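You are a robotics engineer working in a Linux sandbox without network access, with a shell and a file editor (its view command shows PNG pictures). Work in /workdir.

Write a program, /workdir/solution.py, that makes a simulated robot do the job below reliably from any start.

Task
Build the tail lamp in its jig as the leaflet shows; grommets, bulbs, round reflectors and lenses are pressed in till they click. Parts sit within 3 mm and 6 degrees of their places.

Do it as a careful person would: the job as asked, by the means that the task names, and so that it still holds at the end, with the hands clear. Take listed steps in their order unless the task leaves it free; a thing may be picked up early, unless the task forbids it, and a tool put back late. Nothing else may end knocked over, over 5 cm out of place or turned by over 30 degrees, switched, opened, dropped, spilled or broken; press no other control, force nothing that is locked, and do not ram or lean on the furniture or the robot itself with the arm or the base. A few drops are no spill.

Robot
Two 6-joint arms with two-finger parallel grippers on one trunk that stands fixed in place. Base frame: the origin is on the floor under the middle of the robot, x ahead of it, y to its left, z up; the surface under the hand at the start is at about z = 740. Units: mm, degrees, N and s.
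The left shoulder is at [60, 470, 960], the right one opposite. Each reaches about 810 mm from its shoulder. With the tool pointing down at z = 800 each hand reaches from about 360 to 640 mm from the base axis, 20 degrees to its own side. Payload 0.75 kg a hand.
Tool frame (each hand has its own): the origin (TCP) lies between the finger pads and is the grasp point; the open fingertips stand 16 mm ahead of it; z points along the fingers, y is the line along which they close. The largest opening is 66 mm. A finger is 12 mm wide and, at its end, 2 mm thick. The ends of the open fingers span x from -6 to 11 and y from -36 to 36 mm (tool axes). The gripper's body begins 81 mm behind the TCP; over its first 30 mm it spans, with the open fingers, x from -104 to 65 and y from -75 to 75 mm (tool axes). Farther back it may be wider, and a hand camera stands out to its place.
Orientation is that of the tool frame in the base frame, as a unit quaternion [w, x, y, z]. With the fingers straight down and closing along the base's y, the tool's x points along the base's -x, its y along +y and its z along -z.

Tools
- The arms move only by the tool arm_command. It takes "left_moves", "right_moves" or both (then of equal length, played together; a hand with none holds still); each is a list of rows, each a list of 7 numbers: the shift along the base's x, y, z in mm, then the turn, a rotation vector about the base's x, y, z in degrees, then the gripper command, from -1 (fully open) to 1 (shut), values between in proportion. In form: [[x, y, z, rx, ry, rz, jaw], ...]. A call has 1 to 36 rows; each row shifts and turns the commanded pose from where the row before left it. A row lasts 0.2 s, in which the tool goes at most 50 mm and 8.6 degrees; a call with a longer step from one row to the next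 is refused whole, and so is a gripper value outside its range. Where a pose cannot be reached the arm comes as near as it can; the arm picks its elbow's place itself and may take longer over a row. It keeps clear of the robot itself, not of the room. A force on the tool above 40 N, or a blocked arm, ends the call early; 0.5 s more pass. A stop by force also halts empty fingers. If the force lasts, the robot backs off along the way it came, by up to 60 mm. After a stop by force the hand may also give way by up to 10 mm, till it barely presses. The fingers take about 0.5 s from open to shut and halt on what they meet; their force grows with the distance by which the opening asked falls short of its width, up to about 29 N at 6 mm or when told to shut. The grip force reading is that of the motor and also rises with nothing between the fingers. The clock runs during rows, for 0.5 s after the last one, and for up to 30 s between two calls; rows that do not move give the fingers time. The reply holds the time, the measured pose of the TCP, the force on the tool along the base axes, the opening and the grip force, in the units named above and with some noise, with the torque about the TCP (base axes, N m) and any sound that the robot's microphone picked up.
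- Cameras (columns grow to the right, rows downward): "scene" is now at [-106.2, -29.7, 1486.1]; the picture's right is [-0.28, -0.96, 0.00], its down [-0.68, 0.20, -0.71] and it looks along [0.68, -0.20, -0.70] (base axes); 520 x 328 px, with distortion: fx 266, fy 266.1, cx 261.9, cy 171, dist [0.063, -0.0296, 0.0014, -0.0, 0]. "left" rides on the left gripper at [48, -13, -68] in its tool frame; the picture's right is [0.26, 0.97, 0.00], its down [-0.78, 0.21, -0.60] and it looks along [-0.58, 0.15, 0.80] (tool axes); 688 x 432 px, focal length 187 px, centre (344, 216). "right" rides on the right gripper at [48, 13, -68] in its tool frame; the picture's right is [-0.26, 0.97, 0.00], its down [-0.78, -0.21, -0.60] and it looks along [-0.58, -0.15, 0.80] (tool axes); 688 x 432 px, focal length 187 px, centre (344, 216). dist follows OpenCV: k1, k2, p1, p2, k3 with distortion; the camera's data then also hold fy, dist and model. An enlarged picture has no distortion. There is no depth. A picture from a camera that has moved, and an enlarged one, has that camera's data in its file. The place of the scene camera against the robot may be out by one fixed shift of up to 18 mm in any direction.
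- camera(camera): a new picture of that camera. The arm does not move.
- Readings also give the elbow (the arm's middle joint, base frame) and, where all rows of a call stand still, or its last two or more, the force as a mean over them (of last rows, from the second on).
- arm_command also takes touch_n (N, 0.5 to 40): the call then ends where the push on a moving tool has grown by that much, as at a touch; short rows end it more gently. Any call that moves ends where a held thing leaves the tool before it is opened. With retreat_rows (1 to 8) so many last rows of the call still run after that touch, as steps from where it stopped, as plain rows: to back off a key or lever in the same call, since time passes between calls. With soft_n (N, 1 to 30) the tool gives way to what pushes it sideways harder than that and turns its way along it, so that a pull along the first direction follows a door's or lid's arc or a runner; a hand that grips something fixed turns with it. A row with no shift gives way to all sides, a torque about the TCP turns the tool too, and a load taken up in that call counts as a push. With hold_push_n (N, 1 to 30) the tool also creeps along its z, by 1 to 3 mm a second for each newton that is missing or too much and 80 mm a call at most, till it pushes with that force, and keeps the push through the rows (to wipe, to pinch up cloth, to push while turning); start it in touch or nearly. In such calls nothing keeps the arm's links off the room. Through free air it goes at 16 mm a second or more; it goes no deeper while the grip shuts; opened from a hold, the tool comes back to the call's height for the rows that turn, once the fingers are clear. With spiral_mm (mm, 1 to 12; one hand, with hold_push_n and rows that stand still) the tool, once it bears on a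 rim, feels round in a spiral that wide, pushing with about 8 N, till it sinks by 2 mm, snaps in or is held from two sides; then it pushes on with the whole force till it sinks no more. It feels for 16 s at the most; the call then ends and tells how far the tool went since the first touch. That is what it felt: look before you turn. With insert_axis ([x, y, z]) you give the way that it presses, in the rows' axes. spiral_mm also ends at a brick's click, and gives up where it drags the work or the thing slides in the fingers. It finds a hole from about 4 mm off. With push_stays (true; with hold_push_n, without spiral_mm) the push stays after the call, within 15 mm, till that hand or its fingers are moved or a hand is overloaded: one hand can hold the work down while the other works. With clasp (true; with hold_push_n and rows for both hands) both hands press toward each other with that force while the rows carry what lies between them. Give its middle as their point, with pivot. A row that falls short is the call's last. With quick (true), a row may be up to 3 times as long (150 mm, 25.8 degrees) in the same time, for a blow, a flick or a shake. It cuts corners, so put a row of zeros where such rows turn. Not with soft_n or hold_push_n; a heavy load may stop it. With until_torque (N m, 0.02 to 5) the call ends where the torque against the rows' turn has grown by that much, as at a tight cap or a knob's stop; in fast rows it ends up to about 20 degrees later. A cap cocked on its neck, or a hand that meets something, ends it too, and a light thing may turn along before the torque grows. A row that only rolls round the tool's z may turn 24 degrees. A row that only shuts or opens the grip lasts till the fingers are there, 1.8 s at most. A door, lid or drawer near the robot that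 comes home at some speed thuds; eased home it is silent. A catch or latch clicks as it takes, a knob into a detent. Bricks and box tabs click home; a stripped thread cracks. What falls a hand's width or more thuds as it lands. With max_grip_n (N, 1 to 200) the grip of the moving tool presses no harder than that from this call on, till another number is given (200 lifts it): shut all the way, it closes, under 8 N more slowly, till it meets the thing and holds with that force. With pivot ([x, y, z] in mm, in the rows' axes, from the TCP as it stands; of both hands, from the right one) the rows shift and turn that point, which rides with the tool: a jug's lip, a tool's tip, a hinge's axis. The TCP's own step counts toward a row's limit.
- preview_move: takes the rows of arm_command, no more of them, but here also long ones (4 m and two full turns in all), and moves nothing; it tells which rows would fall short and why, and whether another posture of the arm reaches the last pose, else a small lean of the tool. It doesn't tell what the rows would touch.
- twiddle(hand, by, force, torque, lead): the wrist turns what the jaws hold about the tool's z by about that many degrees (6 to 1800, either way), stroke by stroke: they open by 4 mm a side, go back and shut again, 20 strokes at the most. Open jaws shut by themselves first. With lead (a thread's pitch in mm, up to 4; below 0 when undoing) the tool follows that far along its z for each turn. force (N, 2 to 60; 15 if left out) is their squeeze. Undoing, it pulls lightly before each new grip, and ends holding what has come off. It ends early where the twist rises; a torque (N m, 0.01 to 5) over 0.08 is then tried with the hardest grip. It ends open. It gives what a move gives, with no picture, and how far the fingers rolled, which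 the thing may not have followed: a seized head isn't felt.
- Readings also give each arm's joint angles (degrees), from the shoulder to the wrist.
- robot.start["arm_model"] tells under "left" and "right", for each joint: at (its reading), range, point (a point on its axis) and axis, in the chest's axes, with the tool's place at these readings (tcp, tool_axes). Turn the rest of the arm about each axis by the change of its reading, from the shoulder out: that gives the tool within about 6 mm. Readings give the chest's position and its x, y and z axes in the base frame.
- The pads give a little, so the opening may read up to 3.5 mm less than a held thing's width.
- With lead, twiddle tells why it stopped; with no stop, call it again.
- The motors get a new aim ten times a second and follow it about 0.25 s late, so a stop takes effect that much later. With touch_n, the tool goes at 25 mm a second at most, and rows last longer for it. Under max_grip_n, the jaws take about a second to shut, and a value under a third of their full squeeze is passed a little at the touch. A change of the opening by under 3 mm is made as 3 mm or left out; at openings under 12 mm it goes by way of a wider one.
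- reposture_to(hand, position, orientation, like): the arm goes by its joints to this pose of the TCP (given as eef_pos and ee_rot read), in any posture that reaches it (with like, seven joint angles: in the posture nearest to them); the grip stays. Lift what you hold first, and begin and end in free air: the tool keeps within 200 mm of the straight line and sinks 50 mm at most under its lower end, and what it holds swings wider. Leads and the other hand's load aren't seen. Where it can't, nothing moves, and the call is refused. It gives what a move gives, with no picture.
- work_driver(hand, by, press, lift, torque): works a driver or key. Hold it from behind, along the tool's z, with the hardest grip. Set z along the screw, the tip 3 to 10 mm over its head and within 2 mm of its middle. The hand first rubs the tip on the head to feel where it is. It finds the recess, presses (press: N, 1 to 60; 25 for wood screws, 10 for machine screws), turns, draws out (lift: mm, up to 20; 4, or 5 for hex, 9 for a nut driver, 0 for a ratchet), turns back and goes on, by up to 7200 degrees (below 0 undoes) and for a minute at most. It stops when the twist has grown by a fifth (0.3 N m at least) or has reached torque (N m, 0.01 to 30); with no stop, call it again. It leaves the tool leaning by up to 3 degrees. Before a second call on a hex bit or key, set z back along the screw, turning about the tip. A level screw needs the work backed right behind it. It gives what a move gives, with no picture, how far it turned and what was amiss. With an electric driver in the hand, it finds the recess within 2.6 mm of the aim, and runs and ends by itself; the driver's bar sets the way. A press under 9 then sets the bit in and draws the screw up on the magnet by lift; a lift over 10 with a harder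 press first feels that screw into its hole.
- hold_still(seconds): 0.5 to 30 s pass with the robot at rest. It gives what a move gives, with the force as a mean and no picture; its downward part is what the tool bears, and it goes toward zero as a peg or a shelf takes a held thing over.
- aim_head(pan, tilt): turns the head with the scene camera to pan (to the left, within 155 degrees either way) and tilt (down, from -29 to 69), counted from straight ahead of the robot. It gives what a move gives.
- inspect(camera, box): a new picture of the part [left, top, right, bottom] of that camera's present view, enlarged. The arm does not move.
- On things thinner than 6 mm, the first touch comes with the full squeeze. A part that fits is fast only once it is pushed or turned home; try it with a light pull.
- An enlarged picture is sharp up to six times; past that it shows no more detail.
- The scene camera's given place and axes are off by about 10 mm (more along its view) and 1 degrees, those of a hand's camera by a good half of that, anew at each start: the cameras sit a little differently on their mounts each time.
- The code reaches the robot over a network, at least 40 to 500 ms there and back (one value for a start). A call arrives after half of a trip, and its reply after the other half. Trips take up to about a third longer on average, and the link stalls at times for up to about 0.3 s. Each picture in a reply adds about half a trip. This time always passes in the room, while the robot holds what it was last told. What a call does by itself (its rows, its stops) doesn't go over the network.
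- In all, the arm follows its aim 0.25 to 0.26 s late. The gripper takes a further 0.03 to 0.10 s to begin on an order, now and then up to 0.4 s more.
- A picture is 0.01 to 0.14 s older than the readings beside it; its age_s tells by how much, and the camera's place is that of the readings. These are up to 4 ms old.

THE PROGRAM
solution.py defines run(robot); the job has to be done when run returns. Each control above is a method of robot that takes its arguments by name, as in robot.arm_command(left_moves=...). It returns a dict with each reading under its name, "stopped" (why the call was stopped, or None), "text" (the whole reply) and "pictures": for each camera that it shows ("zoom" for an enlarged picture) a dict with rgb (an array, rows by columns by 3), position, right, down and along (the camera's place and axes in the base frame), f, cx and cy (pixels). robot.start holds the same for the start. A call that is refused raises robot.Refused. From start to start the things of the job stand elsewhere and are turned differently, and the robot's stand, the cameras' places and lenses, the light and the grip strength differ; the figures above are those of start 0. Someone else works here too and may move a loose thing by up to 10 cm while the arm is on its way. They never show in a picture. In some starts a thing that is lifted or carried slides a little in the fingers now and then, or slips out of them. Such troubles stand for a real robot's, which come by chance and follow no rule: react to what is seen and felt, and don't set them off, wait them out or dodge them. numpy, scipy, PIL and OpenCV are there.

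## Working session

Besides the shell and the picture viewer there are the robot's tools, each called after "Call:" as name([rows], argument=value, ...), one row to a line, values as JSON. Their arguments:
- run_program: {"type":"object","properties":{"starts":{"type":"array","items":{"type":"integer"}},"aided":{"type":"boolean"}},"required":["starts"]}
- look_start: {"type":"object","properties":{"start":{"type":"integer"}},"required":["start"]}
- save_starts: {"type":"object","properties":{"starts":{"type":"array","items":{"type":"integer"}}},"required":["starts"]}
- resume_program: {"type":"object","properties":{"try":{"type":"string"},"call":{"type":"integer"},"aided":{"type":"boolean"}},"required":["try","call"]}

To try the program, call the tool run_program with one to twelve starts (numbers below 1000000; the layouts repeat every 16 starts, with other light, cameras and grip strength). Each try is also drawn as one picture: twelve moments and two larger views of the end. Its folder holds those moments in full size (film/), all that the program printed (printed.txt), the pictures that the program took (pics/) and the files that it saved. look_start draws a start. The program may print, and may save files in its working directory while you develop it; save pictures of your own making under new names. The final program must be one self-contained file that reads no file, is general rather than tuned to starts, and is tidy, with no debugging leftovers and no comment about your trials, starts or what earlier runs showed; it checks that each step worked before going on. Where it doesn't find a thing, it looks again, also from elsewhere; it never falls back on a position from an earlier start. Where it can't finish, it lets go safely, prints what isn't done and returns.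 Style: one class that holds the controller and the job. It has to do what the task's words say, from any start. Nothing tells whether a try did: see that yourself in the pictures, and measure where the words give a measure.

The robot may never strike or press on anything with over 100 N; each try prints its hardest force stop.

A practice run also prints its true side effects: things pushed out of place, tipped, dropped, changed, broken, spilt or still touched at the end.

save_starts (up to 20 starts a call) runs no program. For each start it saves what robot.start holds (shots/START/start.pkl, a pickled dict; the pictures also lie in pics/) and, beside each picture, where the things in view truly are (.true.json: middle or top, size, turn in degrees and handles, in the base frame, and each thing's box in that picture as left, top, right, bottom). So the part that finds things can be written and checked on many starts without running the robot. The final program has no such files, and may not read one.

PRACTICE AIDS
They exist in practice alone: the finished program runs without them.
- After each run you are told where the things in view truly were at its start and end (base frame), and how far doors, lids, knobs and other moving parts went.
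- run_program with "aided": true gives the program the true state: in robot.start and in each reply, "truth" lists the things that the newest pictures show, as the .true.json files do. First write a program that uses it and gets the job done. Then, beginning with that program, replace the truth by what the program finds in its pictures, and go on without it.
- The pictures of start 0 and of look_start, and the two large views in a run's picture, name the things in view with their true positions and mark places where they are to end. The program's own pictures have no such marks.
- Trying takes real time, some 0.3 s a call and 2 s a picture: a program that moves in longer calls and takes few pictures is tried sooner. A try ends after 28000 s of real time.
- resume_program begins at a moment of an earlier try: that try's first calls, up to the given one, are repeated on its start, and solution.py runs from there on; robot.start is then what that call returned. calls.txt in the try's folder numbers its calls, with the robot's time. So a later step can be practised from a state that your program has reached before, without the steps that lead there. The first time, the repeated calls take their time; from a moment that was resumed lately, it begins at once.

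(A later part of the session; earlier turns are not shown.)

```bash
cd /workdir; cat src/a_geo.py src/b_shapes.py
```

```text
"""Builds the tail lamp in its jig.

Things are found by colour in the head camera's view and located by fitting their outlines. One Kalman filter
holds their poses together with the errors of the arms and cameras. A planner picks the hand, the grasp and any
regrasp; every grasp and every fit is checked by feel and by sight. Units are mm, degrees, N and s.
"""
from contextlib import suppress
from itertools import product
from types import SimpleNamespace as Record

import cv2
import numpy as np
from numpy.linalg import inv, norm
from scipy.spatial import KDTree
from scipy.spatial.transform import Rotation

# ---------------------------------------------------------------- geometry


def rot(vector):
    return cv2.Rodrigues(np.radians(np.asarray(vector, float)))[0]


def rotvec(R):
    return Rotation.from_matrix(R[..., :3, :3]).as_rotvec(degrees=True)


def pose(position=(0, 0, 0), R=np.eye(3)):
    T = np.eye(4)
    T[:3, :3], T[:3, 3] = R, position
    return T


def shift(x=0, y=0, z=0):
    return pose((x, y, z))


def turn(x=0, y=0, z=0):
    return pose(R=rot((x, y, z)))


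def unit(v):
    return v / np.maximum(norm(v, axis=-1, keepdims=True), 1e-9)


def apply(T, points):
    return np.asarray(points, float) @ T[:3, :3].T + T[:3, 3]


def nudge(T, step):
    return T @ pose(step[:3], rot(step[3:]))


def gap(A, B):
    """The step that nudges pose A onto pose B."""
    D = inv(A) @ B
    return np.r_[D[:3, 3], rotvec(D)]


def adjoint(T):
    """Turns a small step in the axes of T into the same step in the outer axes."""
    A = np.zeros((6, 6))
    A[:3, :3] = A[3:, 3:] = T[:3, :3]
    A[:3, 3:] = np.radians(np.cross(T[:3, 3], T[:3, :3].T).T)
    return A


def lean(T):
    return np.degrees(np.arccos(np.clip(T[..., 2, 2], -1, 1)))


def bearing(v):
    return np.degrees(np.arctan2(v[..., 1], v[..., 0]))


# ---------------------------------------------------------------- the robot

HANDS = 'left', 'right'
SHOULDER = {'left': np.array([60, 470, 960.]), 'right': np.array([60, -470, 960.])}
MOUNT = {'left': pose([48, -13, -68], rot([-31.16, -23.92, 72.4])),
         'right': pose([48, 13, -68], rot([-25.7, -33.45, 100.85]))}
JOINT_AXES = 2, 1, 1, 2, 1, 2
LINKS = (0, 0, 0), (60, 0, 300), (0, 0, 300), (0, 0, 0), (0, 0, 0), (0, 0, 199.8)
STIFFNESS = np.array([0.75, 4.63, 3.96, 0.18, 0.65, 0.18])  # N m per degree
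PINCH = np.array([4, 0, 12.])  # where the finger pads bear, in the tool frame
HULL = np.array([(x, side * y, z) for x, y, z in ((-26, 75, -81), (28, 75, -81), (67, 25, -78), (-105, 22, -96))
                 for side in (-1, 1)] + [(0, 0, -200)])  # the corners of the hand, and the wrist
HULL_ROOM = np.array([15] * 8 + [65])
BENCH = 740
UP = np.array([0, 0, 1.])


def chain(hand, joints):
    """The tool pose, and the step of the tool (in its own axes) for one degree of each joint."""
    T, screws = pose(SHOULDER[hand]), []
    for axis, angle, link in zip(JOINT_AXES, joints, LINKS):
        screws.append(adjoint(T)[:, 3 + axis])
        T = T @ turn(*np.eye(3)[axis] * angle) @ pose(link)
    return T, adjoint(inv(T)) @ np.transpose(screws)


def forward(hand, joints):
    T = pose(SHOULDER[hand])
    for axis, angle, link in zip(JOINT_AXES, joints, LINKS):
        T = T @ turn(*np.eye(3)[axis] * angle) @ pose(link)
    return T


def inverse(hand, T):
    """Joint angles for one or many tool poses; out of reach the elbow comes out straight."""
    wrist = T[..., :3, 3] - LINKS[5][2] * T[..., :3, 2] - SHOULDER[hand]
    upper, fore, span = norm(LINKS[1]), LINKS[2][2], norm(wrist, axis=-1)
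    crook = np.arctan2(LINKS[1][0], LINKS[1][2])
    waist = np.arctan2(wrist[..., 1], wrist[..., 0])
    elbow = np.arccos(np.clip((span ** 2 - upper ** 2 - fore ** 2) / (2 * upper * fore), -1, 1)) + crook
    shoulder = (np.arccos(wrist[..., 2] / span) - crook
                - np.arccos(np.clip((span ** 2 + upper ** 2 - fore ** 2) / (2 * upper * span), -1, 1)))
    M = Rotation.from_euler('ZY', np.stack([waist, shoulder + elbow], -1)).inv().as_matrix() @ T[..., :3, :3]
    return np.degrees(np.stack([waist, shoulder, elbow, np.arctan2(M[..., 1, 2], M[..., 0, 2]),
                                np.arccos(M[..., 2, 2].clip(-1, 1)), np.arctan2(M[..., 2, 1], -M[..., 2, 0])], -1))


def strain(hand, T, wall):
    """How awkward tool poses are for an arm: about 0 when easy, infinite beyond its range, the trunk or the wall."""
    q = inverse(hand, T)
    room = np.concatenate([np.minimum(q - [-120, -60, 30, -125, 14, -165], [120, 68, 165, 125, 118, 165] - q),
                           leeway(T, wall)], -1)
    cost = np.maximum(1 - room / [1, 7, 25, 80, 20, 30, 15, 25], 0) ** 2 @ [1, 4, 2, 1, 1, 1, 1, 1]
    return np.where((room > 0).all(-1), cost, np.inf)


def leeway(T, wall):
    """How much nearer the hand and wrist may come to the robot's trunk and to the wall on its right."""
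    P = HULL @ np.swapaxes(T[..., :3, :3], -1, -2) + T[..., None, :3, 3]
    trunk = (P[..., 0] + (P[..., 2] - 920).clip(0)).min(-1) - 183
    return np.stack([trunk, (P[..., 1] - HULL_ROOM).min(-1) - wall], -1)


def torques(hand, joints, force, point=PINCH):
    """Joint torques (N m) that put a force (base axes) on a point of the tool."""
    T, J = chain(hand, joints)
    f = np.asarray(force, float) @ T[:3, :3]
    return (np.degrees(f @ J[:3]) + np.cross(point, f) @ J[3:]) / 1000


# ---------------------------------------------------------------- shapes


def loft(colour, rings):
    """A solid skinned over rings of points."""
    V = np.asarray(rings, float)
    W = np.roll(V, -1, 1)
    quads = np.stack([V[:-1], W[:-1], W[1:], V[1:]], 2).reshape(-1, 4, 3)
    areas = np.cross(quads[:, 2] - quads[:, 0], quads[:, 3] - quads[:, 1]) / 2
    normals = unit(areas)
    face = np.arange(len(quads)).reshape(len(V) - 1, -1)
    first = 0 if np.allclose(V[0], V[-1]) else 1
    ends = np.concatenate([np.stack([V, W], 2)[first:-1].reshape(-1, 2, 3),
                           np.stack([V[:-1], V[1:]], 2).reshape(-1, 2, 3)])
    sides = np.concatenate([np.stack([face, np.roll(face, 1, 0)], 2)[first:].reshape(-1, 2),
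                            np.stack([face, np.roll(face, 1, 1)], 2).reshape(-1, 2)])
    centre = (V.min((0, 1)) + V.max((0, 1))) / 2
    return Record(colour=colour, rings=V, points=V.reshape(-1, 3), quads=quads, areas=areas, normals=normals,
                  ends=ends, sides=sides, sharp=(normals[sides[:, 0]] * normals[sides[:, 1]]).sum(1) < 0.8,
                  centre=centre, radius=norm(V - centre, axis=2).max())


def lathe(colour, profile, x=0, y=0, facets=32):
    a = np.arange(facets) * 2 * np.pi / facets
    circle = np.c_[np.cos(a), np.sin(a), 0 * a] * (1 + 3.3 / facets ** 2)
    return loft(colour, [circle * r + (x, y, z) for r, z in profile])


def tube(colour, inner, outer, low, high, x=0, y=0):
    return lathe(colour, [(inner, low), (outer, low), (outer, high), (inner, high), (inner, low)], x, y, 24)


def plate(colour, outline, low, high):
    edge = np.asarray(outline, float)
    hub = edge * 0 + edge.mean(0)
    return loft(colour, [np.c_[ring, np.full(len(edge), z)]
                         for ring, z in ((hub, low), (edge, low), (edge, high), (hub, high))])


def block(colour, a, b, low, high, x=0, y=0):
    return plate(colour, [(x + a, y + b), (x - a, y + b), (x - a, y - b), (x + a, y - b)], low, high)


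def rounded(colour, profile, x=0):
    """A solid of rounded rectangles, each given as half length, half width, corner radius and height."""
    a = np.radians([k * 90 + t for k in range(4) for t in (0, 30, 60, 90)])
    sx, sy = np.repeat([1, -1, -1, 1], 4), np.repeat([1, 1, -1, -1], 4)
    return loft(colour, [np.c_[x + sx * (long - r) + r * np.cos(a), sy * (wide - r) + r * np.sin(a), np.full(16, z)]
                         for long, wide, r, z in profile])


def finger_shape(opening):
    rings = np.array([[(27, 24, -62), (-29, 24, -62), (-29, 7.7, -62), (27, 7.7, -62)],
                      [(18.04, 21.94, -30), (-17.4, 21.94, -30), (-17.4, 4.51, -30), (18.04, 4.51, -30)],
                      [(8.93, 1.66, 16), (-1.03, 1.66, 15.6), (-1.03, -0.07, 15.6), (8.93, -0.07, 16)],
                      [(4, 0.8, 15.8)] * 4]) + (0, opening / 2, 0)
    return [loft('dark', (rings[rows] * (1, side, 1))[:, ::side])
            for rows in (slice(1, 4), slice(0, 2)) for side in (1, -1)]


def jig_shape():
    pin = [(0, 10), (3.9, 10), (3.9, 26), (1.6, 32), (0, 32)]
    return ([block('brown', 137.5, 80.6, 2, 10, 0, -11), block('white', 118, 26.2, 10, 22, 0, 4),
             block('white', 50, 16.1, 10, 22, 0, -60), block('white', 25, 6.2, 10, 10.1, -104.7, -80.4)]
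            + [tube('white', 8.5, 14, 10, 21.7, x, 48) for x in (-92, 0, 92)]
            + [lathe(None, pin, side * x, y, 12)
               for side in (-1, 1) for x, y in ((46, 38.4), (128.4, 5), (93.9, -59.6))])


def housing_shape():
    solids = [plate('dark', [(124, 34), (-124, 34), (-124, -30), (-58, -82), (58, -82), (124, -30)], 0, 4)]
    ear = (7.7, 0.4), (14, 0.4), (14, 5.4), (13.5, 6), (8.7, 6), (7.7, 5), (7.7, 0.4)
    solids += [lathe('dark', ear, x, 48, 24) for x in (-92, 0, 92)]
    solids += [tube('dark', 3, 12, 4, 12.2, x, -58) for x in (-30, 30)]
    for x in (-92, -27, 27, 92):
        solids += [tube('dark', 0, 14, 4, 14, x), lathe(None, [(0, 14), (11, 14), (11, 21.2), (10.2, 22), (0, 22)], x),
                   block(None, 8.2, 2.7, 22, 22.01, x)]
    wall = (5.9, 5.7, 4), (0, 3, 4), (0, 3, 23), (3.3, 1, 23), (3.3, 1, 28), (4.3, 1, 30), (5.9, 5.7, 30), (5.9, 5.7, 4)
    return solids + [rounded('dark', [(half - inset, 28.05 - inset, r, z) for inset, r, z in wall], x)
                     for x, half in ((-92, 29.05), (0, 58.05), (92, 29.05))]


def lens_shape(colour, half):
    profile = (3, 33.5), (3, 0), (0, 0), (0, 32), (0.5, 34.3), (1.8, 35.9), (3.5, 36.5)
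    sides = [(half - inset, 28 - inset, 2, z) for inset, z in profile]
    return [rounded(colour, [(0, 0, 0, 33.5), *sides, (0, 0, 0, 36.5)])]


def bulb_shape(colour):
    glass = (0, 14), (8.9, 14), (10, 17.7), (10, 34.9), (8, 39.7), (6, 41), (3, 42), (0, 42)
    return [lathe(colour, glass), tube(None, 0, 8.9, 11.7, 14), block(None, 8, 2.1, 0, 11.7)]


def tray_shape():
    return [block('wood', 154.2, 139.6, 0, 9), block('white', 5.3, 60, 9, 9.1, -145.5)]


def bulb_tray_shape():
    solids = tray_shape()
    for y in (-108, -36, 36, 108):
        solids += [tube('wood', 0, 9.6, 9, 12.5, 104, y), tube('dark', 0, 10.8, 9, 21.2, 30, y),
                   block(None, 2.3, 8, 21.2, 21.21, 30, y)]
    for y in (-80, 0, 80):
        solids += [tube('dark', 8, 12, 9, 16, -39, y), tube('dark', 4.5, 8.7, 9, 23, -106.5, y)]
    return solids


def kind(shape, symmetry=1, rests=(0,)):
    """symmetry: the number of like turns about z, 0 for a round thing; rests: the tilts at which it lies still."""
    points = np.concatenate([solid.points for solid in shape])
    centre = (points.min(0) + points.max(0)) / 2
    return Record(shape=shape, colour=shape[0].colour, symmetry=symmetry, points=points, centre=centre,
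                  height=points[:, 2].max(), radius=norm(points - centre, axis=1).max(), rests=np.array(rests))


KINDS = {
    'jig': kind(jig_shape()),
    'bulb tray': kind(bulb_tray_shape()),
    'lens tray': kind(tray_shape() + [tube('dark', 3.5, 8, 9, 20, -112, y) for y in (15, 90.5)]),
    'housing': kind(housing_shape()),
    'grommet': kind([lathe('dark', [(4.45, 0), (6, 0), (7.6, 1.2), (7.6, 8), (11, 8), (11, 14.7), (9.8, 16),
                                    (5.25, 16), (4.45, 15.2), (4.45, 0)])], 0, (0, 65, 90, 180)),
    'collar': kind([lathe('brass', [(3, 0), (3.2, 0), (4.25, 1.1), (4.25, 14), (9, 14), (9, 16), (6.5, 16),
                                    (6.5, 23.2), (6, 24), (3, 24), (3, 0)])], 0, (0, 71, 107, 180)),
    'bowl': kind([lathe('chrome', [(11.4, 0), (14, 0), (14, 7), (18.85, 11), (20.9, 16), (21, 20), (21, 26), (19.4, 26),
                                   (19.4, 16.5), (17.5, 12), (11.4, 5.4), (11.4, 0)], facets=40)], 0, (0, 21, 66, 180)),
    'white bulb': kind(bulb_shape('white'), 2, (0, 90)),
    'amber bulb': kind(bulb_shape('amber'), 2, (0, 90)),
    'reflector': kind([lathe('red', [(0, 8), (19, 8), (19, 17), (18, 18), (0, 18)], facets=40),
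                       lathe('dark', [(0, 0), (1.7, 0), (2.9, 2.5), (2.9, 8), (0, 8)], facets=16)], 0, (0, 25, 90, 180)),
    'red lens': kind(lens_shape('red', 58), 2, (0, 90, 180)),
    'amber lens': kind(lens_shape('amber', 29), 2, (0, 90, 180)),
}


# The steps of the leaflet after the housing: each part with its place in the housing's frame.
SEATS = ([('grommet', shift(x, 48, -1)) for x in (-92, 0, 92)]
         + [('collar', shift(x, 48, 1)) for x in (-92, 0, 92)]
         + [('bowl', shift(x, 0, 14)) for x in (-92, -27, 27, 92)]
         + [('white bulb', shift(x, 0, 11)) for x in (-27, 27)]
         + [('amber bulb', shift(x, 0, 11)) for x in (-92, 92)]
         + [('reflector', shift(x, -58, 4.2)) for x in (-30, 30)]
         + [('red lens', shift(0, 0, 22))]
         + [('amber lens', shift(x, 0, 22)) for x in (-92, 92)])
NEST = shift(0, 0, 22)  # the housing in the jig's frame
SLOTS = [shift(30, y, 10.7) @ turn(z=90) for y in (-108, -36, 36, 108)]  # a bulb in each holder of its tray
RINGS = [(-39, y, 12.5) for y in (-80, 0, 80)]  # the middle of each holder for a grommet
FIXTURES = 'jig', 'bulb tray', 'lens tray'


def attitudes(model):
    """The ways in which a thing may lie, in two lists: the usual and the rest."""
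    if model.radius > 40:
        yaws, spins = (range(0, 360 // model.symmetry, step) for step in (10, 45))
        usual, tilts = [turn(z=a) for a in yaws], (20, 45, 70, 90, 160) if 180 in model.rests else (12, 26)
        rest = [turn(z=a) @ turn(x=180) for a in yaws] * (180 in model.rests)
    else:
        spins, tilts = ((0, 60, 120), (30, 60, 90)) if model.symmetry else ([0], (25, 47, 68, 90, 108, 145))
        usual, rest = [turn(z=a) for a in spins] + [turn(x=180)] * (180 in model.rests), []
    return usual, rest + [turn(z=a) @ turn(x=tilt) @ turn(z=spin)
                          for tilt in tilts for a in range(0, 360, 20) for spin in spins]


def likelihood(model, W):
    """A bonus for standing upright, and a penalty for a tilt at which the thing could not lie by itself."""
    return 0.05 * (lean(W) < 8) - 0.012 * np.clip(abs(lean(W) - model.rests).min() - 5, 0, 15)


def handling(holds, low, entry=0, push=0, tips=0, clicks=False, stops=(0,)):
    """How a part is handled.

    holds: its width between the fingers, or for each place where it can be gripped x, y, azimuth and width;
    low: the height down to which the fingers reach; entry: how far above its place it meets the lead-in; push: the
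    hardest push on it while it is gripped; tips: the opening at which the fingertips can press on its top;
    clicks: whether it snaps in; stops: the tilts at which it may be put down.
    """
    holds = [(0, 0, 0, holds)] if np.isscalar(holds) else holds
    return Record(holds=holds, low=low, entry=entry, push=push, tips=tips, clicks=clicks, stops=stops)


JIG_HOLDS = ([(x, 4, a, 52) for x in (-66, -60, -22, 22, 60, 66) for a in (0, 180)]
             + [(x, -60, a, 32) for x in (-36, 0, 36) for a in (0, 180)])
HOUSING_HOLDS = ([(x, 0, a, 56) for x in (0, -28, 28) for a in (0, 180)]
                 + [(x, -4, a, 16.7) for x in (-60.5, 60.5) for a in (90, 270)])
BULB_HOLDS = [(0, 0, a, 20) for a in range(0, 180, 10)]
RED_HOLDS = [(x, 0, 0, 56) for x in (0, -25, 25)]
AMBER_HOLDS = [(x, 0, 0, 56) for x in (0, -14, 14)] + [(0, 0, 90, 58)]
HANDLING = {
    'jig': handling(JIG_HOLDS, 12.5),
    'housing': handling(HOUSING_HOLDS, 14, entry=10, push=10),
    'grommet': handling(22, 10, entry=6.5, push=8, tips=13, clicks=True, stops=(0, 65, 90)),
    'collar': handling(13, 18.5, entry=14, push=14, tips=7, stops=(0, 71, 107)),
    'bowl': handling(42, 18.5, entry=8, push=10, stops=(0, 66)),
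    'white bulb': handling(BULB_HOLDS, 27.5, entry=11, push=22, tips=4, clicks=True, stops=(0, 90)),
    'amber bulb': handling(BULB_HOLDS, 27.5, entry=11, push=22, tips=4, clicks=True, stops=(0, 90)),
    'reflector': handling(38, 10, entry=8, push=22, tips=13, clicks=True, stops=(25, 90)),
    'red lens': handling(RED_HOLDS, 20, entry=7, push=10, tips=24, clicks=True, stops=(0, 90)),
    'amber lens': handling(AMBER_HOLDS, 20, entry=7, push=10, tips=24, clicks=True, stops=(0, 90)),
}


def likenesses(model):
    """The turns that leave a thing looking the same."""
    return np.array([turn(z=a) for a in range(0, 360, 360 // (model.symmetry or 36))])


def grasps(name):
    """Tool poses in a part's frame: at each of its holds, and tilted about the line on which the fingers close."""
    model, how, options = KINDS[name], HANDLING[name], []
    for x, y, azimuth, width in how.holds:
        for tilt in np.arange(-60, 61, 7.5) if model.radius > 100 else np.arange(-180, 180, 7.5):
            ahead = abs(rot([0, tilt, 0])[2]) @ (5, 0, 4)  # how far the fingertips reach beyond the pads' middle
            height = (min(how.low + ahead, max(how.low + 5.3, model.height - 1)) if abs(tilt) < 70 else
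                      min(how.low + 3, model.height - 2 - ahead) if abs(tilt) > 120 else how.low + 3)
            T = shift(x, y, height) @ turn(z=azimuth) @ turn(y=180 - tilt) @ pose(-PINCH)
            options.append((T, width, tilt, azimuth, 2 * abs(x) / model.radius))
    poses, widths, tilts, azimuths, levers = map(np.array, zip(*options))
    return Record(poses=likenesses(model)[:, None] @ poses, widths=widths, tilts=tilts, azimuths=azimuths, levers=levers)


def squashed(model, across, width):
    """A rubber ring that is squeezed to that width along a direction in its frame."""
    ring, across = model.shape[0], unit(across * (1, 1, 0))
    give, along = 1 - min(width / np.ptp(ring.points[:, 0]), 1), np.cross(across, UP)
    stretch = np.eye(3) - give * np.outer(across, across) + 0.15 * give * np.outer(along, along)
    return kind([loft(ring.colour, ring.rings @ stretch)], 0, model.rests)


def footprint(points):
    """A grid over the bottom of the box round some points."""
    (x0, y0, z), (x1, y1, _) = points.min(0), points.max(0)
    return np.array([(x, y, z) for x in np.linspace(x0, x1, 2 + int(x1 - x0) // 12)
                     for y in np.linspace(y0, y1, 2 + int(y1 - y0) // 12)])


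def hand_points(opening):
    """Points on the fingers, and on the gripper's body and cameras, in the tool frame."""
    fingers = []
    for z in (*range(16, -15, -3), -19, -24, -30, -40, -50, -62):
        left, right, inner, outer = (np.interp(z, [-62, -30, 16], edge) for edge in
                                     ((-29, -17.4, -1), (27, 18, 9), (7.7, 4.5, 0), (24, 22, 1.7)))
        ring = [(x, y) for x in np.linspace(left, right, 3 if z > 0 else 5) for y in (inner, outer)]
        ring += [(x, (inner + outer) / 2) for x in (left, right) if z < 8]
        fingers += [(x, side * (opening / 2 + y), z) for x, y in ring for side in (-1, 1)]
    ribs = ([(x, 75, -81) for x in (-26, -12, 1, 14, 28)] + [(x, 22, -96) for x in range(-105, -39, 13)]
            + [(-110, 22, -108), (-115, 22, -121), (42, 25, -65), (58, 25, -65), (67, 25, -78), (67, 25, -95)])
    body = [(x, y, z) for x, half, z in ribs for y in np.linspace(-half, half, 2 + half // 7)]
    return np.array(fingers), np.array(body)
```

```bash
cd /workdir; cat src/c_vis.py
```

```text
# ---------------------------------------------------------------- outlines in pictures
# Poses here are in the camera's frame. `blockers` are (shape, pose) pairs that may hide a thing, and
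# `around` gives them for any pose of that thing.


def project(view, points):
    return view.f * points[..., :2] / np.maximum(points[..., 2:], 1) + view.centre


def hidden(points, blockers):
    """Which of the points lie behind a solid."""
    out, distance = np.zeros(len(points), bool), norm(points, axis=1)
    for shape, T in blockers:
        eye, rays = inv(T)[:3, 3], unit(points) @ T[:3, :3]
        centres = np.array([solid.centre for solid in shape]) - eye
        grazed = (centres ** 2).sum(1) - (rays @ centres.T) ** 2 < [solid.radius ** 2 for solid in shape]
        for k in np.flatnonzero(grazed.any(0)):
            solid, near = shape[k], np.flatnonzero(grazed[:, k] & ~out)
            height = ((solid.quads[:, 0] - eye) * solid.normals).sum(1)
            front = height < 0
            if len(near) and front.any():
                Q = solid.quads[front] - eye
                fans = np.cross(Q, np.roll(Q, -1, 1)).transpose(1, 2, 0)
                i, j = np.nonzero((rays[near] @ fans <= 1e-6).all(0))
                depth = height[front][j] / np.minimum((rays[near[i]] * solid.normals[front][j]).sum(1), -1e-9)
                out[near[i[depth < distance[near[i]] - 0.8]]] = True
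    return out


def visible(view, points, blockers):
    """Indices of the points that show in the picture."""
    uv = project(view, points)
    inside = np.flatnonzero((points[:, 2] > 15) & (uv > 3).all(1) & (uv < view.size - 4).all(1))
    return inside[~hidden(points[inside], blockers)]


def outline(view, shape, T, blockers=(), step=6):
    """Points and directions (in the thing's frame) along its visible edges, and their spacing in pixels."""
    eye, ends = inv(T)[:3, 3], []
    for solid in shape:
        facing = (((eye - solid.quads[:, 0]) * solid.normals).sum(1) > 0)[solid.sides]
        ends.append(solid.ends[(facing[:, 0] != facing[:, 1]) | (facing[:, 0] & solid.sharp)])
    ends = np.concatenate(ends)
    E = apply(T, ends)
    length = norm(unit(E[:, 0]) - unit(E[:, 1]), axis=1) * view.f + 1e-6
    total = np.cumsum(length)
    step = min(step, total[-1] / 200)
    at = np.arange(step / 2, total[-1], step)
    i = np.searchsorted(total, at)
    t, d = 1 - (total[i] - at) / length[i], norm(E[i], axis=2)
    t = t * d[:, 0] / (t * d[:, 0] + (1 - t) * d[:, 1])
    along = ends[i, 1] - ends[i, 0]
    points = ends[i, 0] + t[:, None] * along
    seen = visible(view, apply(T, points), [*blockers, (shape, T)])
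    return points[seen], unit(along[seen]), step


def edge_normals(view, T, points, along):
    uv = project(view, apply(T, points))
    tangent = unit(project(view, apply(T, points + 0.1 * along)) - uv)
    return uv, np.c_[-tangent[:, 1], tangent[:, 0]]


def edge_motion(view, T, points, normals):
    """Pixels that each point moves along its normal for a small step of the thing."""
    C = apply(T, points)
    g = view.f / C[:, 2:] * np.c_[normals, -(normals * C[:, :2]).sum(1) / C[:, 2]] @ T[:3, :3]
    return np.c_[g, np.radians(np.cross(points, g))]


def make_view(camera, rgb, f, cx, cy):
    """A picture with its gradients and, for twelve edge directions, the distance to the nearest such edge."""
    image = cv2.GaussianBlur(np.log(rgb.astype('f4') + 25), (0, 0), 0.9)
    gx, gy = cv2.Sobel(image, -1, 1, 0) / 8, cv2.Sobel(image, -1, 0, 1) / 8
    xx, yy, xy = (gx * gx).sum(2), (gy * gy).sum(2), (gx * gy).sum(2)
    angle, size = 0.5 * np.arctan2(2 * xy, xx - yy), np.sqrt(xx + yy) * 1e4
    edges = cv2.Canny((size * np.cos(angle)).astype('i2'), (size * np.sin(angle)).astype('i2'), 300, 600,
                      L2gradient=True) > 0
    layers = [~(edges & (np.abs(np.cos(angle - k * np.pi / 12)) > 0.96)) for k in range(12)]
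    distances = [cv2.distanceTransform(layer.astype('u1'), cv2.DIST_L2, 3).clip(0, 255).round().astype('u1')
                 for layer in layers]
    return Record(camera=camera, rgb=rgb, f=f, centre=np.array([cx, cy]) - 0.5, size=np.array(rgb.shape[1::-1]),
                  gradients=(gx, gy), distances=np.array(distances))


def nearest_edges(view, uv, normals, reach, faint=0.022):
    """For each outline point the offset to the best picture edge along its normal, and how clean that edge is."""
    s = np.arange(-reach - 1, reach + 1.1, 0.5)
    at = (uv[:, None] + s[:, None] * normals[:, None]).astype('f4')
    aside = np.c_[normals[:, 1], -normals[:, 0]].astype('f4')[:, None]
    gx, gy = (sum(cv2.remap(g, at + k * aside, None, cv2.INTER_CUBIC) for k in (-1.5, 0, 1.5)) / 3
              for g in view.gradients)
    a, b = normals[:, 0, None, None], normals[:, 1, None, None]
    across, along = norm(gx * a + gy * b, axis=2), norm(gx * b - gy * a, axis=2)
    middle = across[:, 1:-1]
    clean = np.maximum(middle - 1.5 * along[:, 1:-1], 0)
    good = clean ** 2 / (clean ** 2 + faint ** 2) * (middle >= across[:, :-2]) * (middle > across[:, 2:])
    k = (good * clean ** 0.3 * np.exp(-1.5 * (s[1:-1] / reach) ** 2)).argmax(1)
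    i = np.arange(len(k))
    before, peak, after = across[i, k], across[i, k + 1], across[i, k + 2]
    fine = 0.25 * (after - before) / np.maximum(2 * peak - before - after, 1e-6)
    return s[k + 1] + fine.clip(-0.25, 0.25), good[i, k]


def search(view, shape, T, around, spread, count=5000):
    """The three poses within about `spread` (a covariance's root) of T whose outline lies best on picture edges."""
    points, along, _ = outline(view, shape, T, around(T))
    if len(points) < 8:
        return [T]
    pick = np.linspace(0, len(points) - 1, min(len(points), 110)).astype(int)
    points = points[pick]
    uv, normals = edge_normals(view, T, points, along[pick])
    width, height = view.size
    layer = np.round(bearing(normals) / 15).astype(int) % 12 * height * width
    Ju, Jv = (edge_motion(view, T, points, normals * 0 + axis) @ spread for axis in np.eye(2))
    metric = (Ju.T @ Ju + Jv.T @ Jv) / len(points)
    random = np.random.default_rng(0)
    Z = random.standard_normal((count, 6)) * np.linspace(0, 1.5, count)[:, None] ** 0.3
    for blur, keep in zip(np.geomspace(max(np.sqrt(np.trace(metric)) / 5, 2.5), 1.5, 5), (40, 20, 12, 8, 3)):
        u, v = uv[:, 0] + 0.5 + Z @ Ju.T, uv[:, 1] + 0.5 + Z @ Jv.T
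        d = view.distances.ravel()[layer + v.clip(0, height - 1).astype(int) * width + u.clip(0, width - 1).astype(int)]
        Z = Z[np.argsort(0.004 * (Z ** 2).sum(1) - (1 / (1 + (d / blur) ** 2)).mean(1))[:1000]]
        best = []
        while len(Z) and len(best) < keep:
            best.append(Z[0])
            Z = Z[((Z - Z[0]) @ metric * (Z - Z[0])).sum(1) > (1.5 * blur) ** 2]
        jitter = np.linalg.cholesky(inv(metric / (0.6 * blur) ** 2 + 4 * np.eye(6)))
        Z = np.repeat(best, count // 2 // len(best), 0)
        Z = np.vstack([best, Z + random.standard_normal(Z.shape) @ jitter.T])
    return [nudge(T, spread @ z) for z in best]


def refine(view, model, T, around, spread):
    """Draws an outline onto the picture's edges; gives the pose, the share that matches and the information won."""
    start, prior = T, inv(spread @ spread.T)
    free = np.array([1, 1, 1, 1, 1, model.radius > 40])
    for reach in (5, 3.5, 2.5, 2):
        points, along, spacing = outline(view, model.shape, T, around(T))
        if len(points) < 12:
            return Record(T=start, score=0, length=0, information=np.zeros((6, 6)))
        uv, normals = edge_normals(view, T, points, along)
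        offset, good = nearest_edges(view, uv, normals, reach)
        J, back, step = edge_motion(view, T, points, normals) * free, gap(T, start), np.zeros(6)
        for scale in reach * np.array([1, 0.6, 0.4, 0.35]):
            weight = good / (1 + ((offset - J @ step) / scale) ** 2) ** 2 / scale ** 2 / (1 + good.sum() / 15)
            step = np.linalg.solve(J.T * weight @ J + prior, J.T @ (weight * offset) + prior @ back)
        T = nudge(T, step)
    noise = np.hypot(0.45, 0.09 * view.f / apply(T, points)[:, 2])
    weight = good / (1 + ((offset - J @ step) / (1.5 * noise)) ** 4)
    information = J.T * (weight / noise ** 2) @ J / (1 + weight.sum() / 10)
    ray = points.mean(0) - inv(T)[:3, 3]
    doubt = np.r_[ray, 0, 0, 0] * (0.1 + 0.3 * norm(ray) / view.f) / norm(points.std(0))  # size tells distance poorly
    information -= np.outer(information @ doubt, information @ doubt) / (1 + doubt @ information @ doubt)
    return Record(T=T, score=weight.sum() / (len(weight) + 5), length=len(weight) * spacing, information=information)


def locate(view, model, T, around, spread):
    fits = [refine(view, model, guess, around, spread) for guess in search(view, model.shape, T, around, spread)]
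    return max(fits, key=lambda fit: fit.score - 0.003 * (np.linalg.solve(spread, gap(T, fit.T)) ** 2).sum())


def spin_votes(view, model, T, blockers):
    """How well a bulb's flat base matches the picture at each spin, in steps of three degrees."""
    votes, tolerance = np.zeros(60), max(1, 0.22 * view.f / T[2, 3])
    for k in range(60):
        U = T @ turn(z=3 * k)
        points, along, _ = outline(view, model.shape[-1:], U, [*blockers, (model.shape, U)], 2)
        if len(points):
            offset, good = nearest_edges(view, *edge_normals(view, U, points, along), 4, 0.012)
            votes[k] = (good / (1 + (offset / tolerance) ** 2)).sum() / (len(points) + 15)
    return 2 * votes + np.roll(votes, 1) + np.roll(votes, -1)


def ribbing(view, T):
    """How plainly the ribs show on a lens's top, from 0 to 1; by its outline a lens looks alike from many sides."""
    uv = project(view, apply(T, np.moveaxis(np.mgrid[-18:18:0.51, -14:14:15j, 36:37][..., 0], 0, 2)))
    slope = np.diff(cv2.remap(view.rgb, uv.astype('f4'), None, cv2.INTER_LINEAR).mean((1, 2)))
    slope -= slope.mean()
    return slope[8:] @ slope[:-8] / (slope @ slope + 1e-9)


def edge_pixels(view, shape, T, blockers, step):
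    """Pixels along a thing's visible edges, each with ten times its normal."""
    uv, normals = edge_normals(view, T, *outline(view, shape, T, blockers, step)[:2])
    return np.c_[uv, 10 * normals]


def stitch(tiles):
    """Joins enlarged pictures of one camera, evening out their exposure; gives rgb, f, cx and cy."""
    f, (height, width) = tiles[0]['f'], tiles[0]['rgb'].shape[:2]
    cx, cy = (max(tile[key] for tile in tiles) for key in ('cx', 'cy'))
    size = int(cx - min(tile['cx'] for tile in tiles) + width), int(cy - min(tile['cy'] for tile in tiles) + height)
    total, weight = np.zeros((*size[::-1], 3), 'f4'), np.zeros((*size[::-1], 1), 'f4')
    feather = np.outer(*[np.minimum(np.arange(n), np.arange(n)[::-1]).clip(0.01, 8) for n in (height, width)])
    for tile in tiles:
        k = f / tile['f']
        M = np.array([[k, 0, cx - 0.5 - k * (tile['cx'] - 0.5)], [0, k, cy - 0.5 - k * (tile['cy'] - 0.5)]])
        image = cv2.warpAffine(tile['rgb'].astype('f4'), M, size, flags=cv2.INTER_CUBIC, borderMode=cv2.BORDER_REPLICATE)
        share = cv2.warpAffine(feather.astype('f4'), M, size)[..., None]
        both = ((share > 1) & (weight > 1))[..., 0]
        if both.any():
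            image *= np.median(total[both] / weight[both] / np.maximum(image[both], 1), axis=0)
        total += share * image
        weight += share
    return (total / np.maximum(weight, 1e-6)).clip(0, 255).astype('u1'), f, cx, cy


# ---------------------------------------------------------------- colours

BENCH_GREEN = 116, 149, 127
# Lowest and highest log(red / green), log(blue / green) and log(green), each less that of the green bench.
COLOURS = {
    'bench': ((-0.15, -0.08, -1.2), (0.1, 0.08, 0.4)),
    'wood': ((0.36, -0.21, -0.6), (0.47, -0.07, 0.5)),
    'brown': ((0.62, -0.2, -0.9), (0.84, -0.04, -0.2)),
    'dark': ((0.16, -0.02, -3), (0.4, 0.26, -0.5)),
    'white': ((0.2, 0.02, 0.2), (0.35, 0.2, 2)),
    'chrome': ((0.14, -0.03, -0.5), (0.35, 0.2, 2)),
    'brass': ((0.28, -1, -0.7), (0.52, -0.27, 0.5)),
    'amber': ((0.53, -3, -0.6), (1, -0.26, 0.6)),
    'red': ((0.88, -0.2, -1.5), (3, 0.3, 0.3)),
}


def colour_maps(rgb):
    """For each colour, how well every pixel matches it (0 to 1)."""
    log = np.log(cv2.GaussianBlur(rgb.astype('f4'), (0, 0), 1) + 8)
    green = log[..., 1] - np.maximum(log[..., 0], log[..., 2] - 0.05) > 0.08
    bench = np.median(log[green], 0) if green.mean() > 0.03 else np.log(np.float32(BENCH_GREEN))
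    r, g, b = np.moveaxis(log - bench, 2, 0)
    hue = np.dstack([r - g, b - g, g])
    margin = np.float32([0.05, 0.05, 0.12])
    return {name: (1 - np.maximum(low - hue, hue - high) / margin).min(2).clip(0, 1).astype('f2')
            for name, (low, high) in zip(COLOURS, np.float32(list(COLOURS.values())))}


def sample(image, uv):
    u, v = np.moveaxis(np.round(uv).astype(int), -1, 0)
    return image[v.clip(0, image.shape[0] - 1), u.clip(0, image.shape[1] - 1)]


def skin(view, model, T, blockers):
    """Pixels spread over those visible faces of a thing that have its main colour."""
    solids = [solid for solid in model.shape if solid.colour == model.colour]
    quads = np.concatenate([solid.quads for solid in solids])
    weight = (np.concatenate([solid.areas for solid in solids]) @ inv(T)[:3, 3]).clip(0)
    random = np.random.default_rng(0)
    mix = random.dirichlet([0.5] * 4, 80)[..., None]
    points = apply(T, (quads[random.choice(len(quads), 80, p=weight / weight.sum())] * mix).sum(1))
    return project(view, points[visible(view, points, [*blockers, (model.shape, T)])])


def silhouette(view, things, grow):
    mask = np.zeros(view.size[::-1], 'u1')
    for shape, T in things:
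        for solid in shape:
            hull = cv2.convexHull(project(view, apply(T, solid.points)).round().astype('i4'))
            cv2.fillConvexPoly(mask, hull, 1)
            cv2.polylines(mask, [hull], True, 1, 2 * round(grow) + 1)
    return mask


def disc(radius):
    span = np.arange(-int(radius), int(radius) + 1)
    return (np.hypot(span, span[:, None]) <= radius + 0.3).astype('u1')


def blobs(image, radius, count):
    """Centres of the strongest patches of about that radius."""
    k = max(1, int(radius / 6))
    small = cv2.resize(image.astype('f4'), None, fx=1 / k, fy=1 / k, interpolation=cv2.INTER_AREA)
    inner, outer = (cv2.GaussianBlur(small, (0, 0), s * radius / k) for s in (0.45, 0.9))
    response, centres = inner - 0.9 * outer, []
    for _ in range(count):
        _, peak, _, at = cv2.minMaxLoc(response)
        if peak < 0.08:
            break
        centres.append((np.array(at) + 0.5) * k - 0.5)
        cv2.circle(response, at, int(1.1 * radius / k), 0, -1)
    return centres


def slide(view, model, T, blockers, colour):
    """Shifts a guess a little across the picture, to where edges and colour match best."""
    points, along, _ = outline(view, model.shape, T, blockers, 30)
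    patch, reach = skin(view, model, T, blockers), 0.4 * model.radius * view.f / T[2, 3]
    if len(points) < 12 or len(patch) < 8:
        return 0, T
    uv, normals = edge_normals(view, T, points, along)
    grid = np.mgrid[-1:1:15j, -1:1:15j].reshape(2, -1).T[:, None] * reach
    u, v = np.moveaxis((uv + grid + 0.5).clip(0, view.size - 1).astype(int), -1, 0)
    d = view.distances[np.round(bearing(normals) / 15).astype(int) % 12, v, u]
    score = (1 / (1 + (d / max(2, reach / 7)) ** 2)).mean(1) + 0.5 * sample(colour, patch + grid).mean(1)
    return score.max(), shift(*grid[score.argmax(), 0] * T[2, 3] / view.f) @ T
```

```bash
cd /workdir; cat src/d_class.py | head -260
```

```text
# ---------------------------------------------------------------- the controller and the job

PARK = {'left': [200, 620, 1060], 'right': [230, -480, 1080]}
GRID = np.array([180, -820])  # the corner of the 1 mm maps of the bench
GRID_SIZE = 700, 1500
MARGINS = 0, 1.5, 3, 5
REGRASP = 4  # the cost of putting a part down and taking it anew
SLIDE = 3  # and that of sliding the jig
FRICTION = np.array([0.28, 0.66, 0.46, 0.15, 0.12, 0.3])  # degrees by which a moving joint trails its aim
DROOP = np.array([0, 1.07, 0.91, 0, -0.23, 0])  # degrees by which the joints hang off their aim at mid reach
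SAG = np.array([0.63, 1.43, 0.2, 0.3])  # and how that grows with their levers
SEEK = [(0, 0)] * 2 + [(1 + k / 4.3) * rot([0, 0, 137.5 * k])[0, :2] for k in range(7)]  # the tries round a seat
WOBBLE = np.array([0.8, 0.8, 0.8, 0.25, 0.25, 0.25])  # what the arm model leaves unexplained


def cells(pitch, z):
    """The points of a map of the bench, at that pitch and height."""
    x, y = np.mgrid[:GRID_SIZE[0]:pitch, :GRID_SIZE[1]:pitch]
    return np.dstack([x + GRID[0], y + GRID[1], 0 * x + z])


class Setback(Exception):
    """A step did not work; it may be tried again after a fresh look."""


class LampBuilder:
    def __init__(self, robot):
        self.robot, self.reply = robot, robot.start
        self.frames, self.covariance = [], np.zeros((0, 0))
        scene = self.reply['pictures']['scene']
        self.head = self.add_frame([12, 12, 12, 1, 1, 1], f=scene['f'], centre=np.array([scene['cx'], scene['cy']]),
                                   size=np.array(scene['rgb'].shape[1::-1]), aimed=False)
        self.arms = {hand: self.add_arm(hand) for hand in HANDS}
        self.things = [self.add_frame(np.ones(6), name=name, model=KINDS[name], found=False, seat=None, votes=0,
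                                      tried=[], spotted=0, free=(1, 1, 0, 0, 0, 1) if name in FIXTURES else 1)
                       for name in (*FIXTURES, 'housing', *(name for name, _ in SEATS))]
        self.jig, *self.trays, self.housing = self.things[:4]
        self.seats = [Record(name='housing', T=NEST, parent=self.jig, part=None)]
        self.seats += [Record(name=name, T=T, parent=self.housing, part=None) for name, T in SEATS]
        self.grasps = {name: grasps(name) for name in HANDLING}
        self.jig_placed = False
        self.clicks = 0  # catches heard to take since the last part was fitted, less those heard to come loose
        self.mirages = []  # where a part seemed to be, but a close look did not show it
        self.clutter = np.zeros(GRID_SIZE, 'f4')
        self.bench = np.zeros(GRID_SIZE, 'u1')
        self.lane = np.zeros(GRID_SIZE, 'u1')  # what is kept free for sliding the jig
        self.overview, self.wall = None, GRID[1]

    # ------------------------------------------------------------ the filter

    def add_frame(self, spread, parent=None, T=np.eye(4), free=1, **traits):
        n = len(self.covariance)
        frame = Record(T=T, parent=parent, at=slice(n, n + len(spread)), J=np.eye(6), errors=None, free=free, **traits)
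        self.covariance = np.pad(self.covariance, (0, len(spread)))
        self.covariance[frame.at, frame.at] = np.diag(np.square(spread))
        self.frames.append(frame)
        return frame

    def add_arm(self, hand):
        base = self.add_frame([2, 2, 2.5, 0.1, 0.1, 0.1])
        links = self.add_frame([1, 1, 1.5, 2.5, 2.5, 3, 0.5, 0.5, 0.7, 0.7], base, hand=hand)
        links.errors = np.zeros(10)
        tool = self.add_frame(WOBBLE, links)
        picture = self.reply['pictures'][hand]
        camera = self.add_frame([3.5, 3.5, 4.5, 0.35, 0.35, 0.35], tool, MOUNT[hand], f=picture['f'],
                                size=np.array(picture['rgb'].shape[1::-1]))
        arm = Record(hand=hand, links=links, tool=tool, camera=camera, jaw=self.reply[hand + '_opening'], held=None,
                     width=0, origin=None, parked=False, calibrated=False, astray=False)
        links.joints = inverse(hand, self.reading(hand))
        arm.aim = forward(hand, self.balance(links.joints))
        self.bend(links)
        return arm

    def reading(self, hand):
        w, x, y, z = self.reply[hand + '_ee_rot']
        return pose(self.reply[hand + '_eef_pos'], Rotation.from_quat([x, y, z, w]).as_matrix())

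    @staticmethod
    def error_terms(joints):
        """How an arm's ten errors, an offset for each joint and a sag for four, add to the joint readings."""
        shoulder, forearm, roll, pitch = np.radians([joints[1] + 11, joints[1] + joints[2], joints[3], joints[4]])
        hand = np.sin(forearm) * np.cos(pitch) + np.cos(forearm) * np.cos(roll) * np.sin(pitch)
        elbow = np.sin(forearm) + 0.25 * hand
        levers = [0, 1.5 * np.sin(shoulder) + elbow - 1.8, elbow - 0.9, -np.sin(forearm) * np.sin(roll) * np.sin(pitch),
                  np.sin(forearm) * np.cos(roll) * np.cos(pitch) + np.cos(forearm) * np.sin(pitch), 0]
        return np.c_[np.eye(6), np.diag(levers)[:, 1:5]]

    def bend(self, links):
        terms = self.error_terms(links.joints)
        links.T, J = chain(links.hand, links.joints + terms @ links.errors)
        links.J = J @ terms

    def follow(self, arm, T):
        """Takes in a new reading of a tool's pose; the unexplained error fades with the distance moved."""
        joints, at = inverse(arm.hand, T), arm.tool.at
        kept = np.exp(-norm((joints - arm.links.joints) / [25, 25, 40, 60, 60, 90]) - 0.02)
        arm.links.joints = joints
        self.bend(arm.links)
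        arm.tool.T = nudge(np.eye(4), kept * gap(np.eye(4), arm.tool.T))
        self.covariance[at] *= kept
        self.covariance[:, at] *= kept
        self.covariance[at, at] += np.diag(WOBBLE ** 2 * (1 - kept ** 2))

    def world(self, frame):
        return self.world(frame.parent) @ frame.T if frame else np.eye(4)

    def middle(self, thing):
        return apply(self.world(thing), thing.model.centre)

    def relative(self, viewer, frame):
        """The pose of a frame as seen from another, and how it changes with the filter's state."""
        W, H = self.world(frame), np.zeros((6, len(self.covariance)))
        for sign, link in ((1, frame), (-1, viewer)):
            while link:
                H[:, link.at] += sign * adjoint(inv(W) @ self.world(link)) @ link.J
                link = link.parent
        return inv(self.world(viewer)) @ W, H

    def fuse(self, viewer, frame, seen, information):
        """Takes in one measurement of a frame's pose as seen from another; a big surprise is blamed on that frame."""
        values, vectors = np.linalg.eigh(information)
        root, done = (vectors * np.sqrt(values.clip(0))).T, np.zeros(len(self.covariance))
        T, H = self.relative(viewer, frame)
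        if self.surprise(root @ gap(T, seen), root @ H) > 30:
            blame = gap(T, seen) * frame.free
            self.covariance[frame.at, frame.at] += np.outer(blame, blame)
            root /= np.sqrt(max(self.surprise(root @ gap(T, seen), root @ H) / 10, 1))
        for _ in range(3):
            T, H = self.relative(viewer, frame)
            H = root @ H
            gain = self.covariance @ H.T @ inv(H @ self.covariance @ H.T + np.eye(6))
            step = gain @ (H @ done - root @ gap(seen, T)) - done
            done += step
            for link in self.frames:
                if link.errors is None:
                    link.T = nudge(link.T, step[link.at])
                else:
                    link.errors += step[link.at]
                    self.bend(link)
        self.covariance -= gain @ H @ self.covariance
        self.covariance = (self.covariance + self.covariance.T) / 2

    def surprise(self, residual, H):
        return residual @ np.linalg.solve(H @ self.covariance @ H.T + np.eye(6), residual)

    def loosen(self, thing, spread, about=None):
        """Adds doubt to a thing's pose, in the axes of the world pose `about` (else the base's, at its middle)."""
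        A = adjoint(inv(self.world(thing)) @ (pose(self.middle(thing)) if about is None else about)) * spread
        self.covariance[thing.at, thing.at] += A @ A.T

    def assume(self, thing, T, spread, parent=None):
        """Forgets a thing's past and takes it to be about there."""
        thing.T, thing.parent, thing.found = T, parent, True
        self.covariance[thing.at] = self.covariance[:, thing.at] = 0
        self.loosen(thing, spread)

    def attach(self, thing, parent):
        """From now on the thing moves with that frame."""
        thing.T, H = self.relative(parent, thing)
        thing.parent = parent
        self.covariance[thing.at] = H @ self.covariance
        self.covariance[:, thing.at] = self.covariance @ H.T

    # ------------------------------------------------------------ seeing

    @staticmethod
    def camera_pose(picture):
        U, _, V = np.linalg.svd(np.c_[picture['right'], picture['down'], picture['along']])
        return pose(picture['position'], U @ V)

    def known(self, *but):
        return [thing for thing in self.things if thing.found and not any(thing is other for other in but)]

    def surroundings(self, view, thing, T):
        """What may hide a thing that is expected at T, as a function of where in the picture it proves to be."""
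        eye, centre = inv(self.world(view.camera)), apply(T, thing.model.centre)
        riding = [(finger_shape(self.reply[arm.hand + '_opening']), inv(arm.camera.T))
                  for arm in self.arms.values() if arm.camera is view.camera]
        standing, raised = [], apply(inv(eye) @ T, thing.model.points)[:, 2].min() > BENCH + 4
        for other in self.known(thing):
            U = eye @ self.world(other)
            at = apply(U, other.model.centre)
            if other.parent is view.camera.parent is not None:
                riding.append((other.model.shape, U))
            elif norm(np.cross(at, unit(centre))) < other.model.radius + thing.model.radius + 10:
                standing.append((other.model.shape[int(other.name in FIXTURES and raised):], U))
        if view.camera is self.head:
            return lambda _: standing
        return lambda now: riding + [(shape, now @ inv(T) @ U if thing.model.radius > 60 else
                                      pose(apply(now, thing.model.centre) - centre) @ U) for shape, U in standing]

    def blockers(self, view, thing, T):
        return self.surroundings(view, thing, T)(T)

    def assembly(self, thing):
        """A thing's model together with the parts that have clicked into it."""
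        latched = [seat for seat in self.seats if seat.part and seat.parent is thing and HANDLING[seat.name].clicks]
        return kind(thing.model.shape + [loft(solid.colour, apply(seat.T, solid.rings))
                                         for seat in latched for solid in seat.part.model.shape])

    def sighting(self, view, frame, model=None):
        """Fits a thing's outline, or that of a model which nothing hides, near where it is expected."""
        T, H = self.relative(view.camera, frame)
        spread = np.linalg.cholesky(2 * H @ self.covariance @ H.T + np.diag([0.2] * 3 + [0.05] * 3))
        around = (lambda _: []) if model else self.surroundings(view, frame, T)
        return locate(view, model or self.assembly(frame), T, around, spread)

    def observe(self, view, thing, least=0.35, jump=None, about=None, repeated=False):
        """Looks for a thing where it is expected, and takes the sighting in if the outline matches.

        With `jump` it is also sought that much farther off, in case it has slid or been moved. A `repeated` view
        tells nothing new about a thing that has stayed.
        """
        fit, before = self.sighting(view, thing), self.covariance.copy()
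        if jump:
            self.loosen(thing, jump, about)
            wide = self.sighting(view, thing)
            if wide.score > max(fit.score, least) + 0.06:
                fit, repeated = wide, False
            else:
                self.covariance = before
        if fit.score >= least and not repeated:
            self.fuse(view.camera, thing, fit.T, fit.information)
        return fit.score >= least

    def respin(self, view, part):
        """Turns a bulb about its axis to where the sightings of its flat base agree best."""
        if part.name.endswith('bulb'):
            T = self.relative(view.camera, part)[0]
            weight = 0.3 if view.camera is self.head else 1
            votes = part.votes + weight * spin_votes(view, part.model, T, self.blockers(view, part, T))
            spin = turn(z=(3 * votes.argmax() + 90) % 180 - 90)
            part.votes, part.T = np.roll(votes, -votes.argmax()), part.T @ spin
            self.covariance[part.at] = adjoint(spin).T @ self.covariance[part.at]
            self.covariance[:, part.at] = self.covariance[:, part.at] @ adjoint(spin)

    def look(self, arm, point=None, radius=0):
        """A picture from a hand's camera: all of its view, or enlarged round a point."""
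        if point is None:
            picture = self.robot.camera(camera=arm.hand)['pictures'][arm.hand]
        else:
            at, half = apply(inv(self.world(arm.camera)), point), arm.camera.size / 2
            reach = half * np.clip(arm.camera.f * radius * norm(at) / at[2] ** 2 / half[1], 1 / 6, 1)
            centre = (half + arm.camera.f * at[:2] / at[2]).clip(reach, 2 * half - reach)
            box = np.r_[centre - reach, centre + reach].round().astype(int).tolist()
            picture = self.robot.inspect(camera=arm.hand, box=box)['pictures']['zoom']
        self.follow(arm, self.camera_pose(picture) @ inv(MOUNT[arm.hand]))
        return make_view(arm.camera, *(picture[key] for key in ('rgb', 'f', 'cx', 'cy')))

    def enlarge(self, slopes):
        """An enlarged picture from the head camera, round the ray that has these slopes to the right and down."""
        reach = self.head.f * np.array([0.23, 0.145])
        centre = (self.head.centre + self.head.f * np.array(slopes)).clip(reach, self.head.size - reach)
        box = np.r_[centre - reach, centre + reach].round().astype(int).tolist()
        return self.robot.inspect(camera='scene', box=box)['pictures']['zoom']

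    def glance(self, point):
        at = apply(inv(self.world(self.head)), point)
        return make_view(self.head, *stitch([self.enlarge(at[:2] / at[2])]))
```

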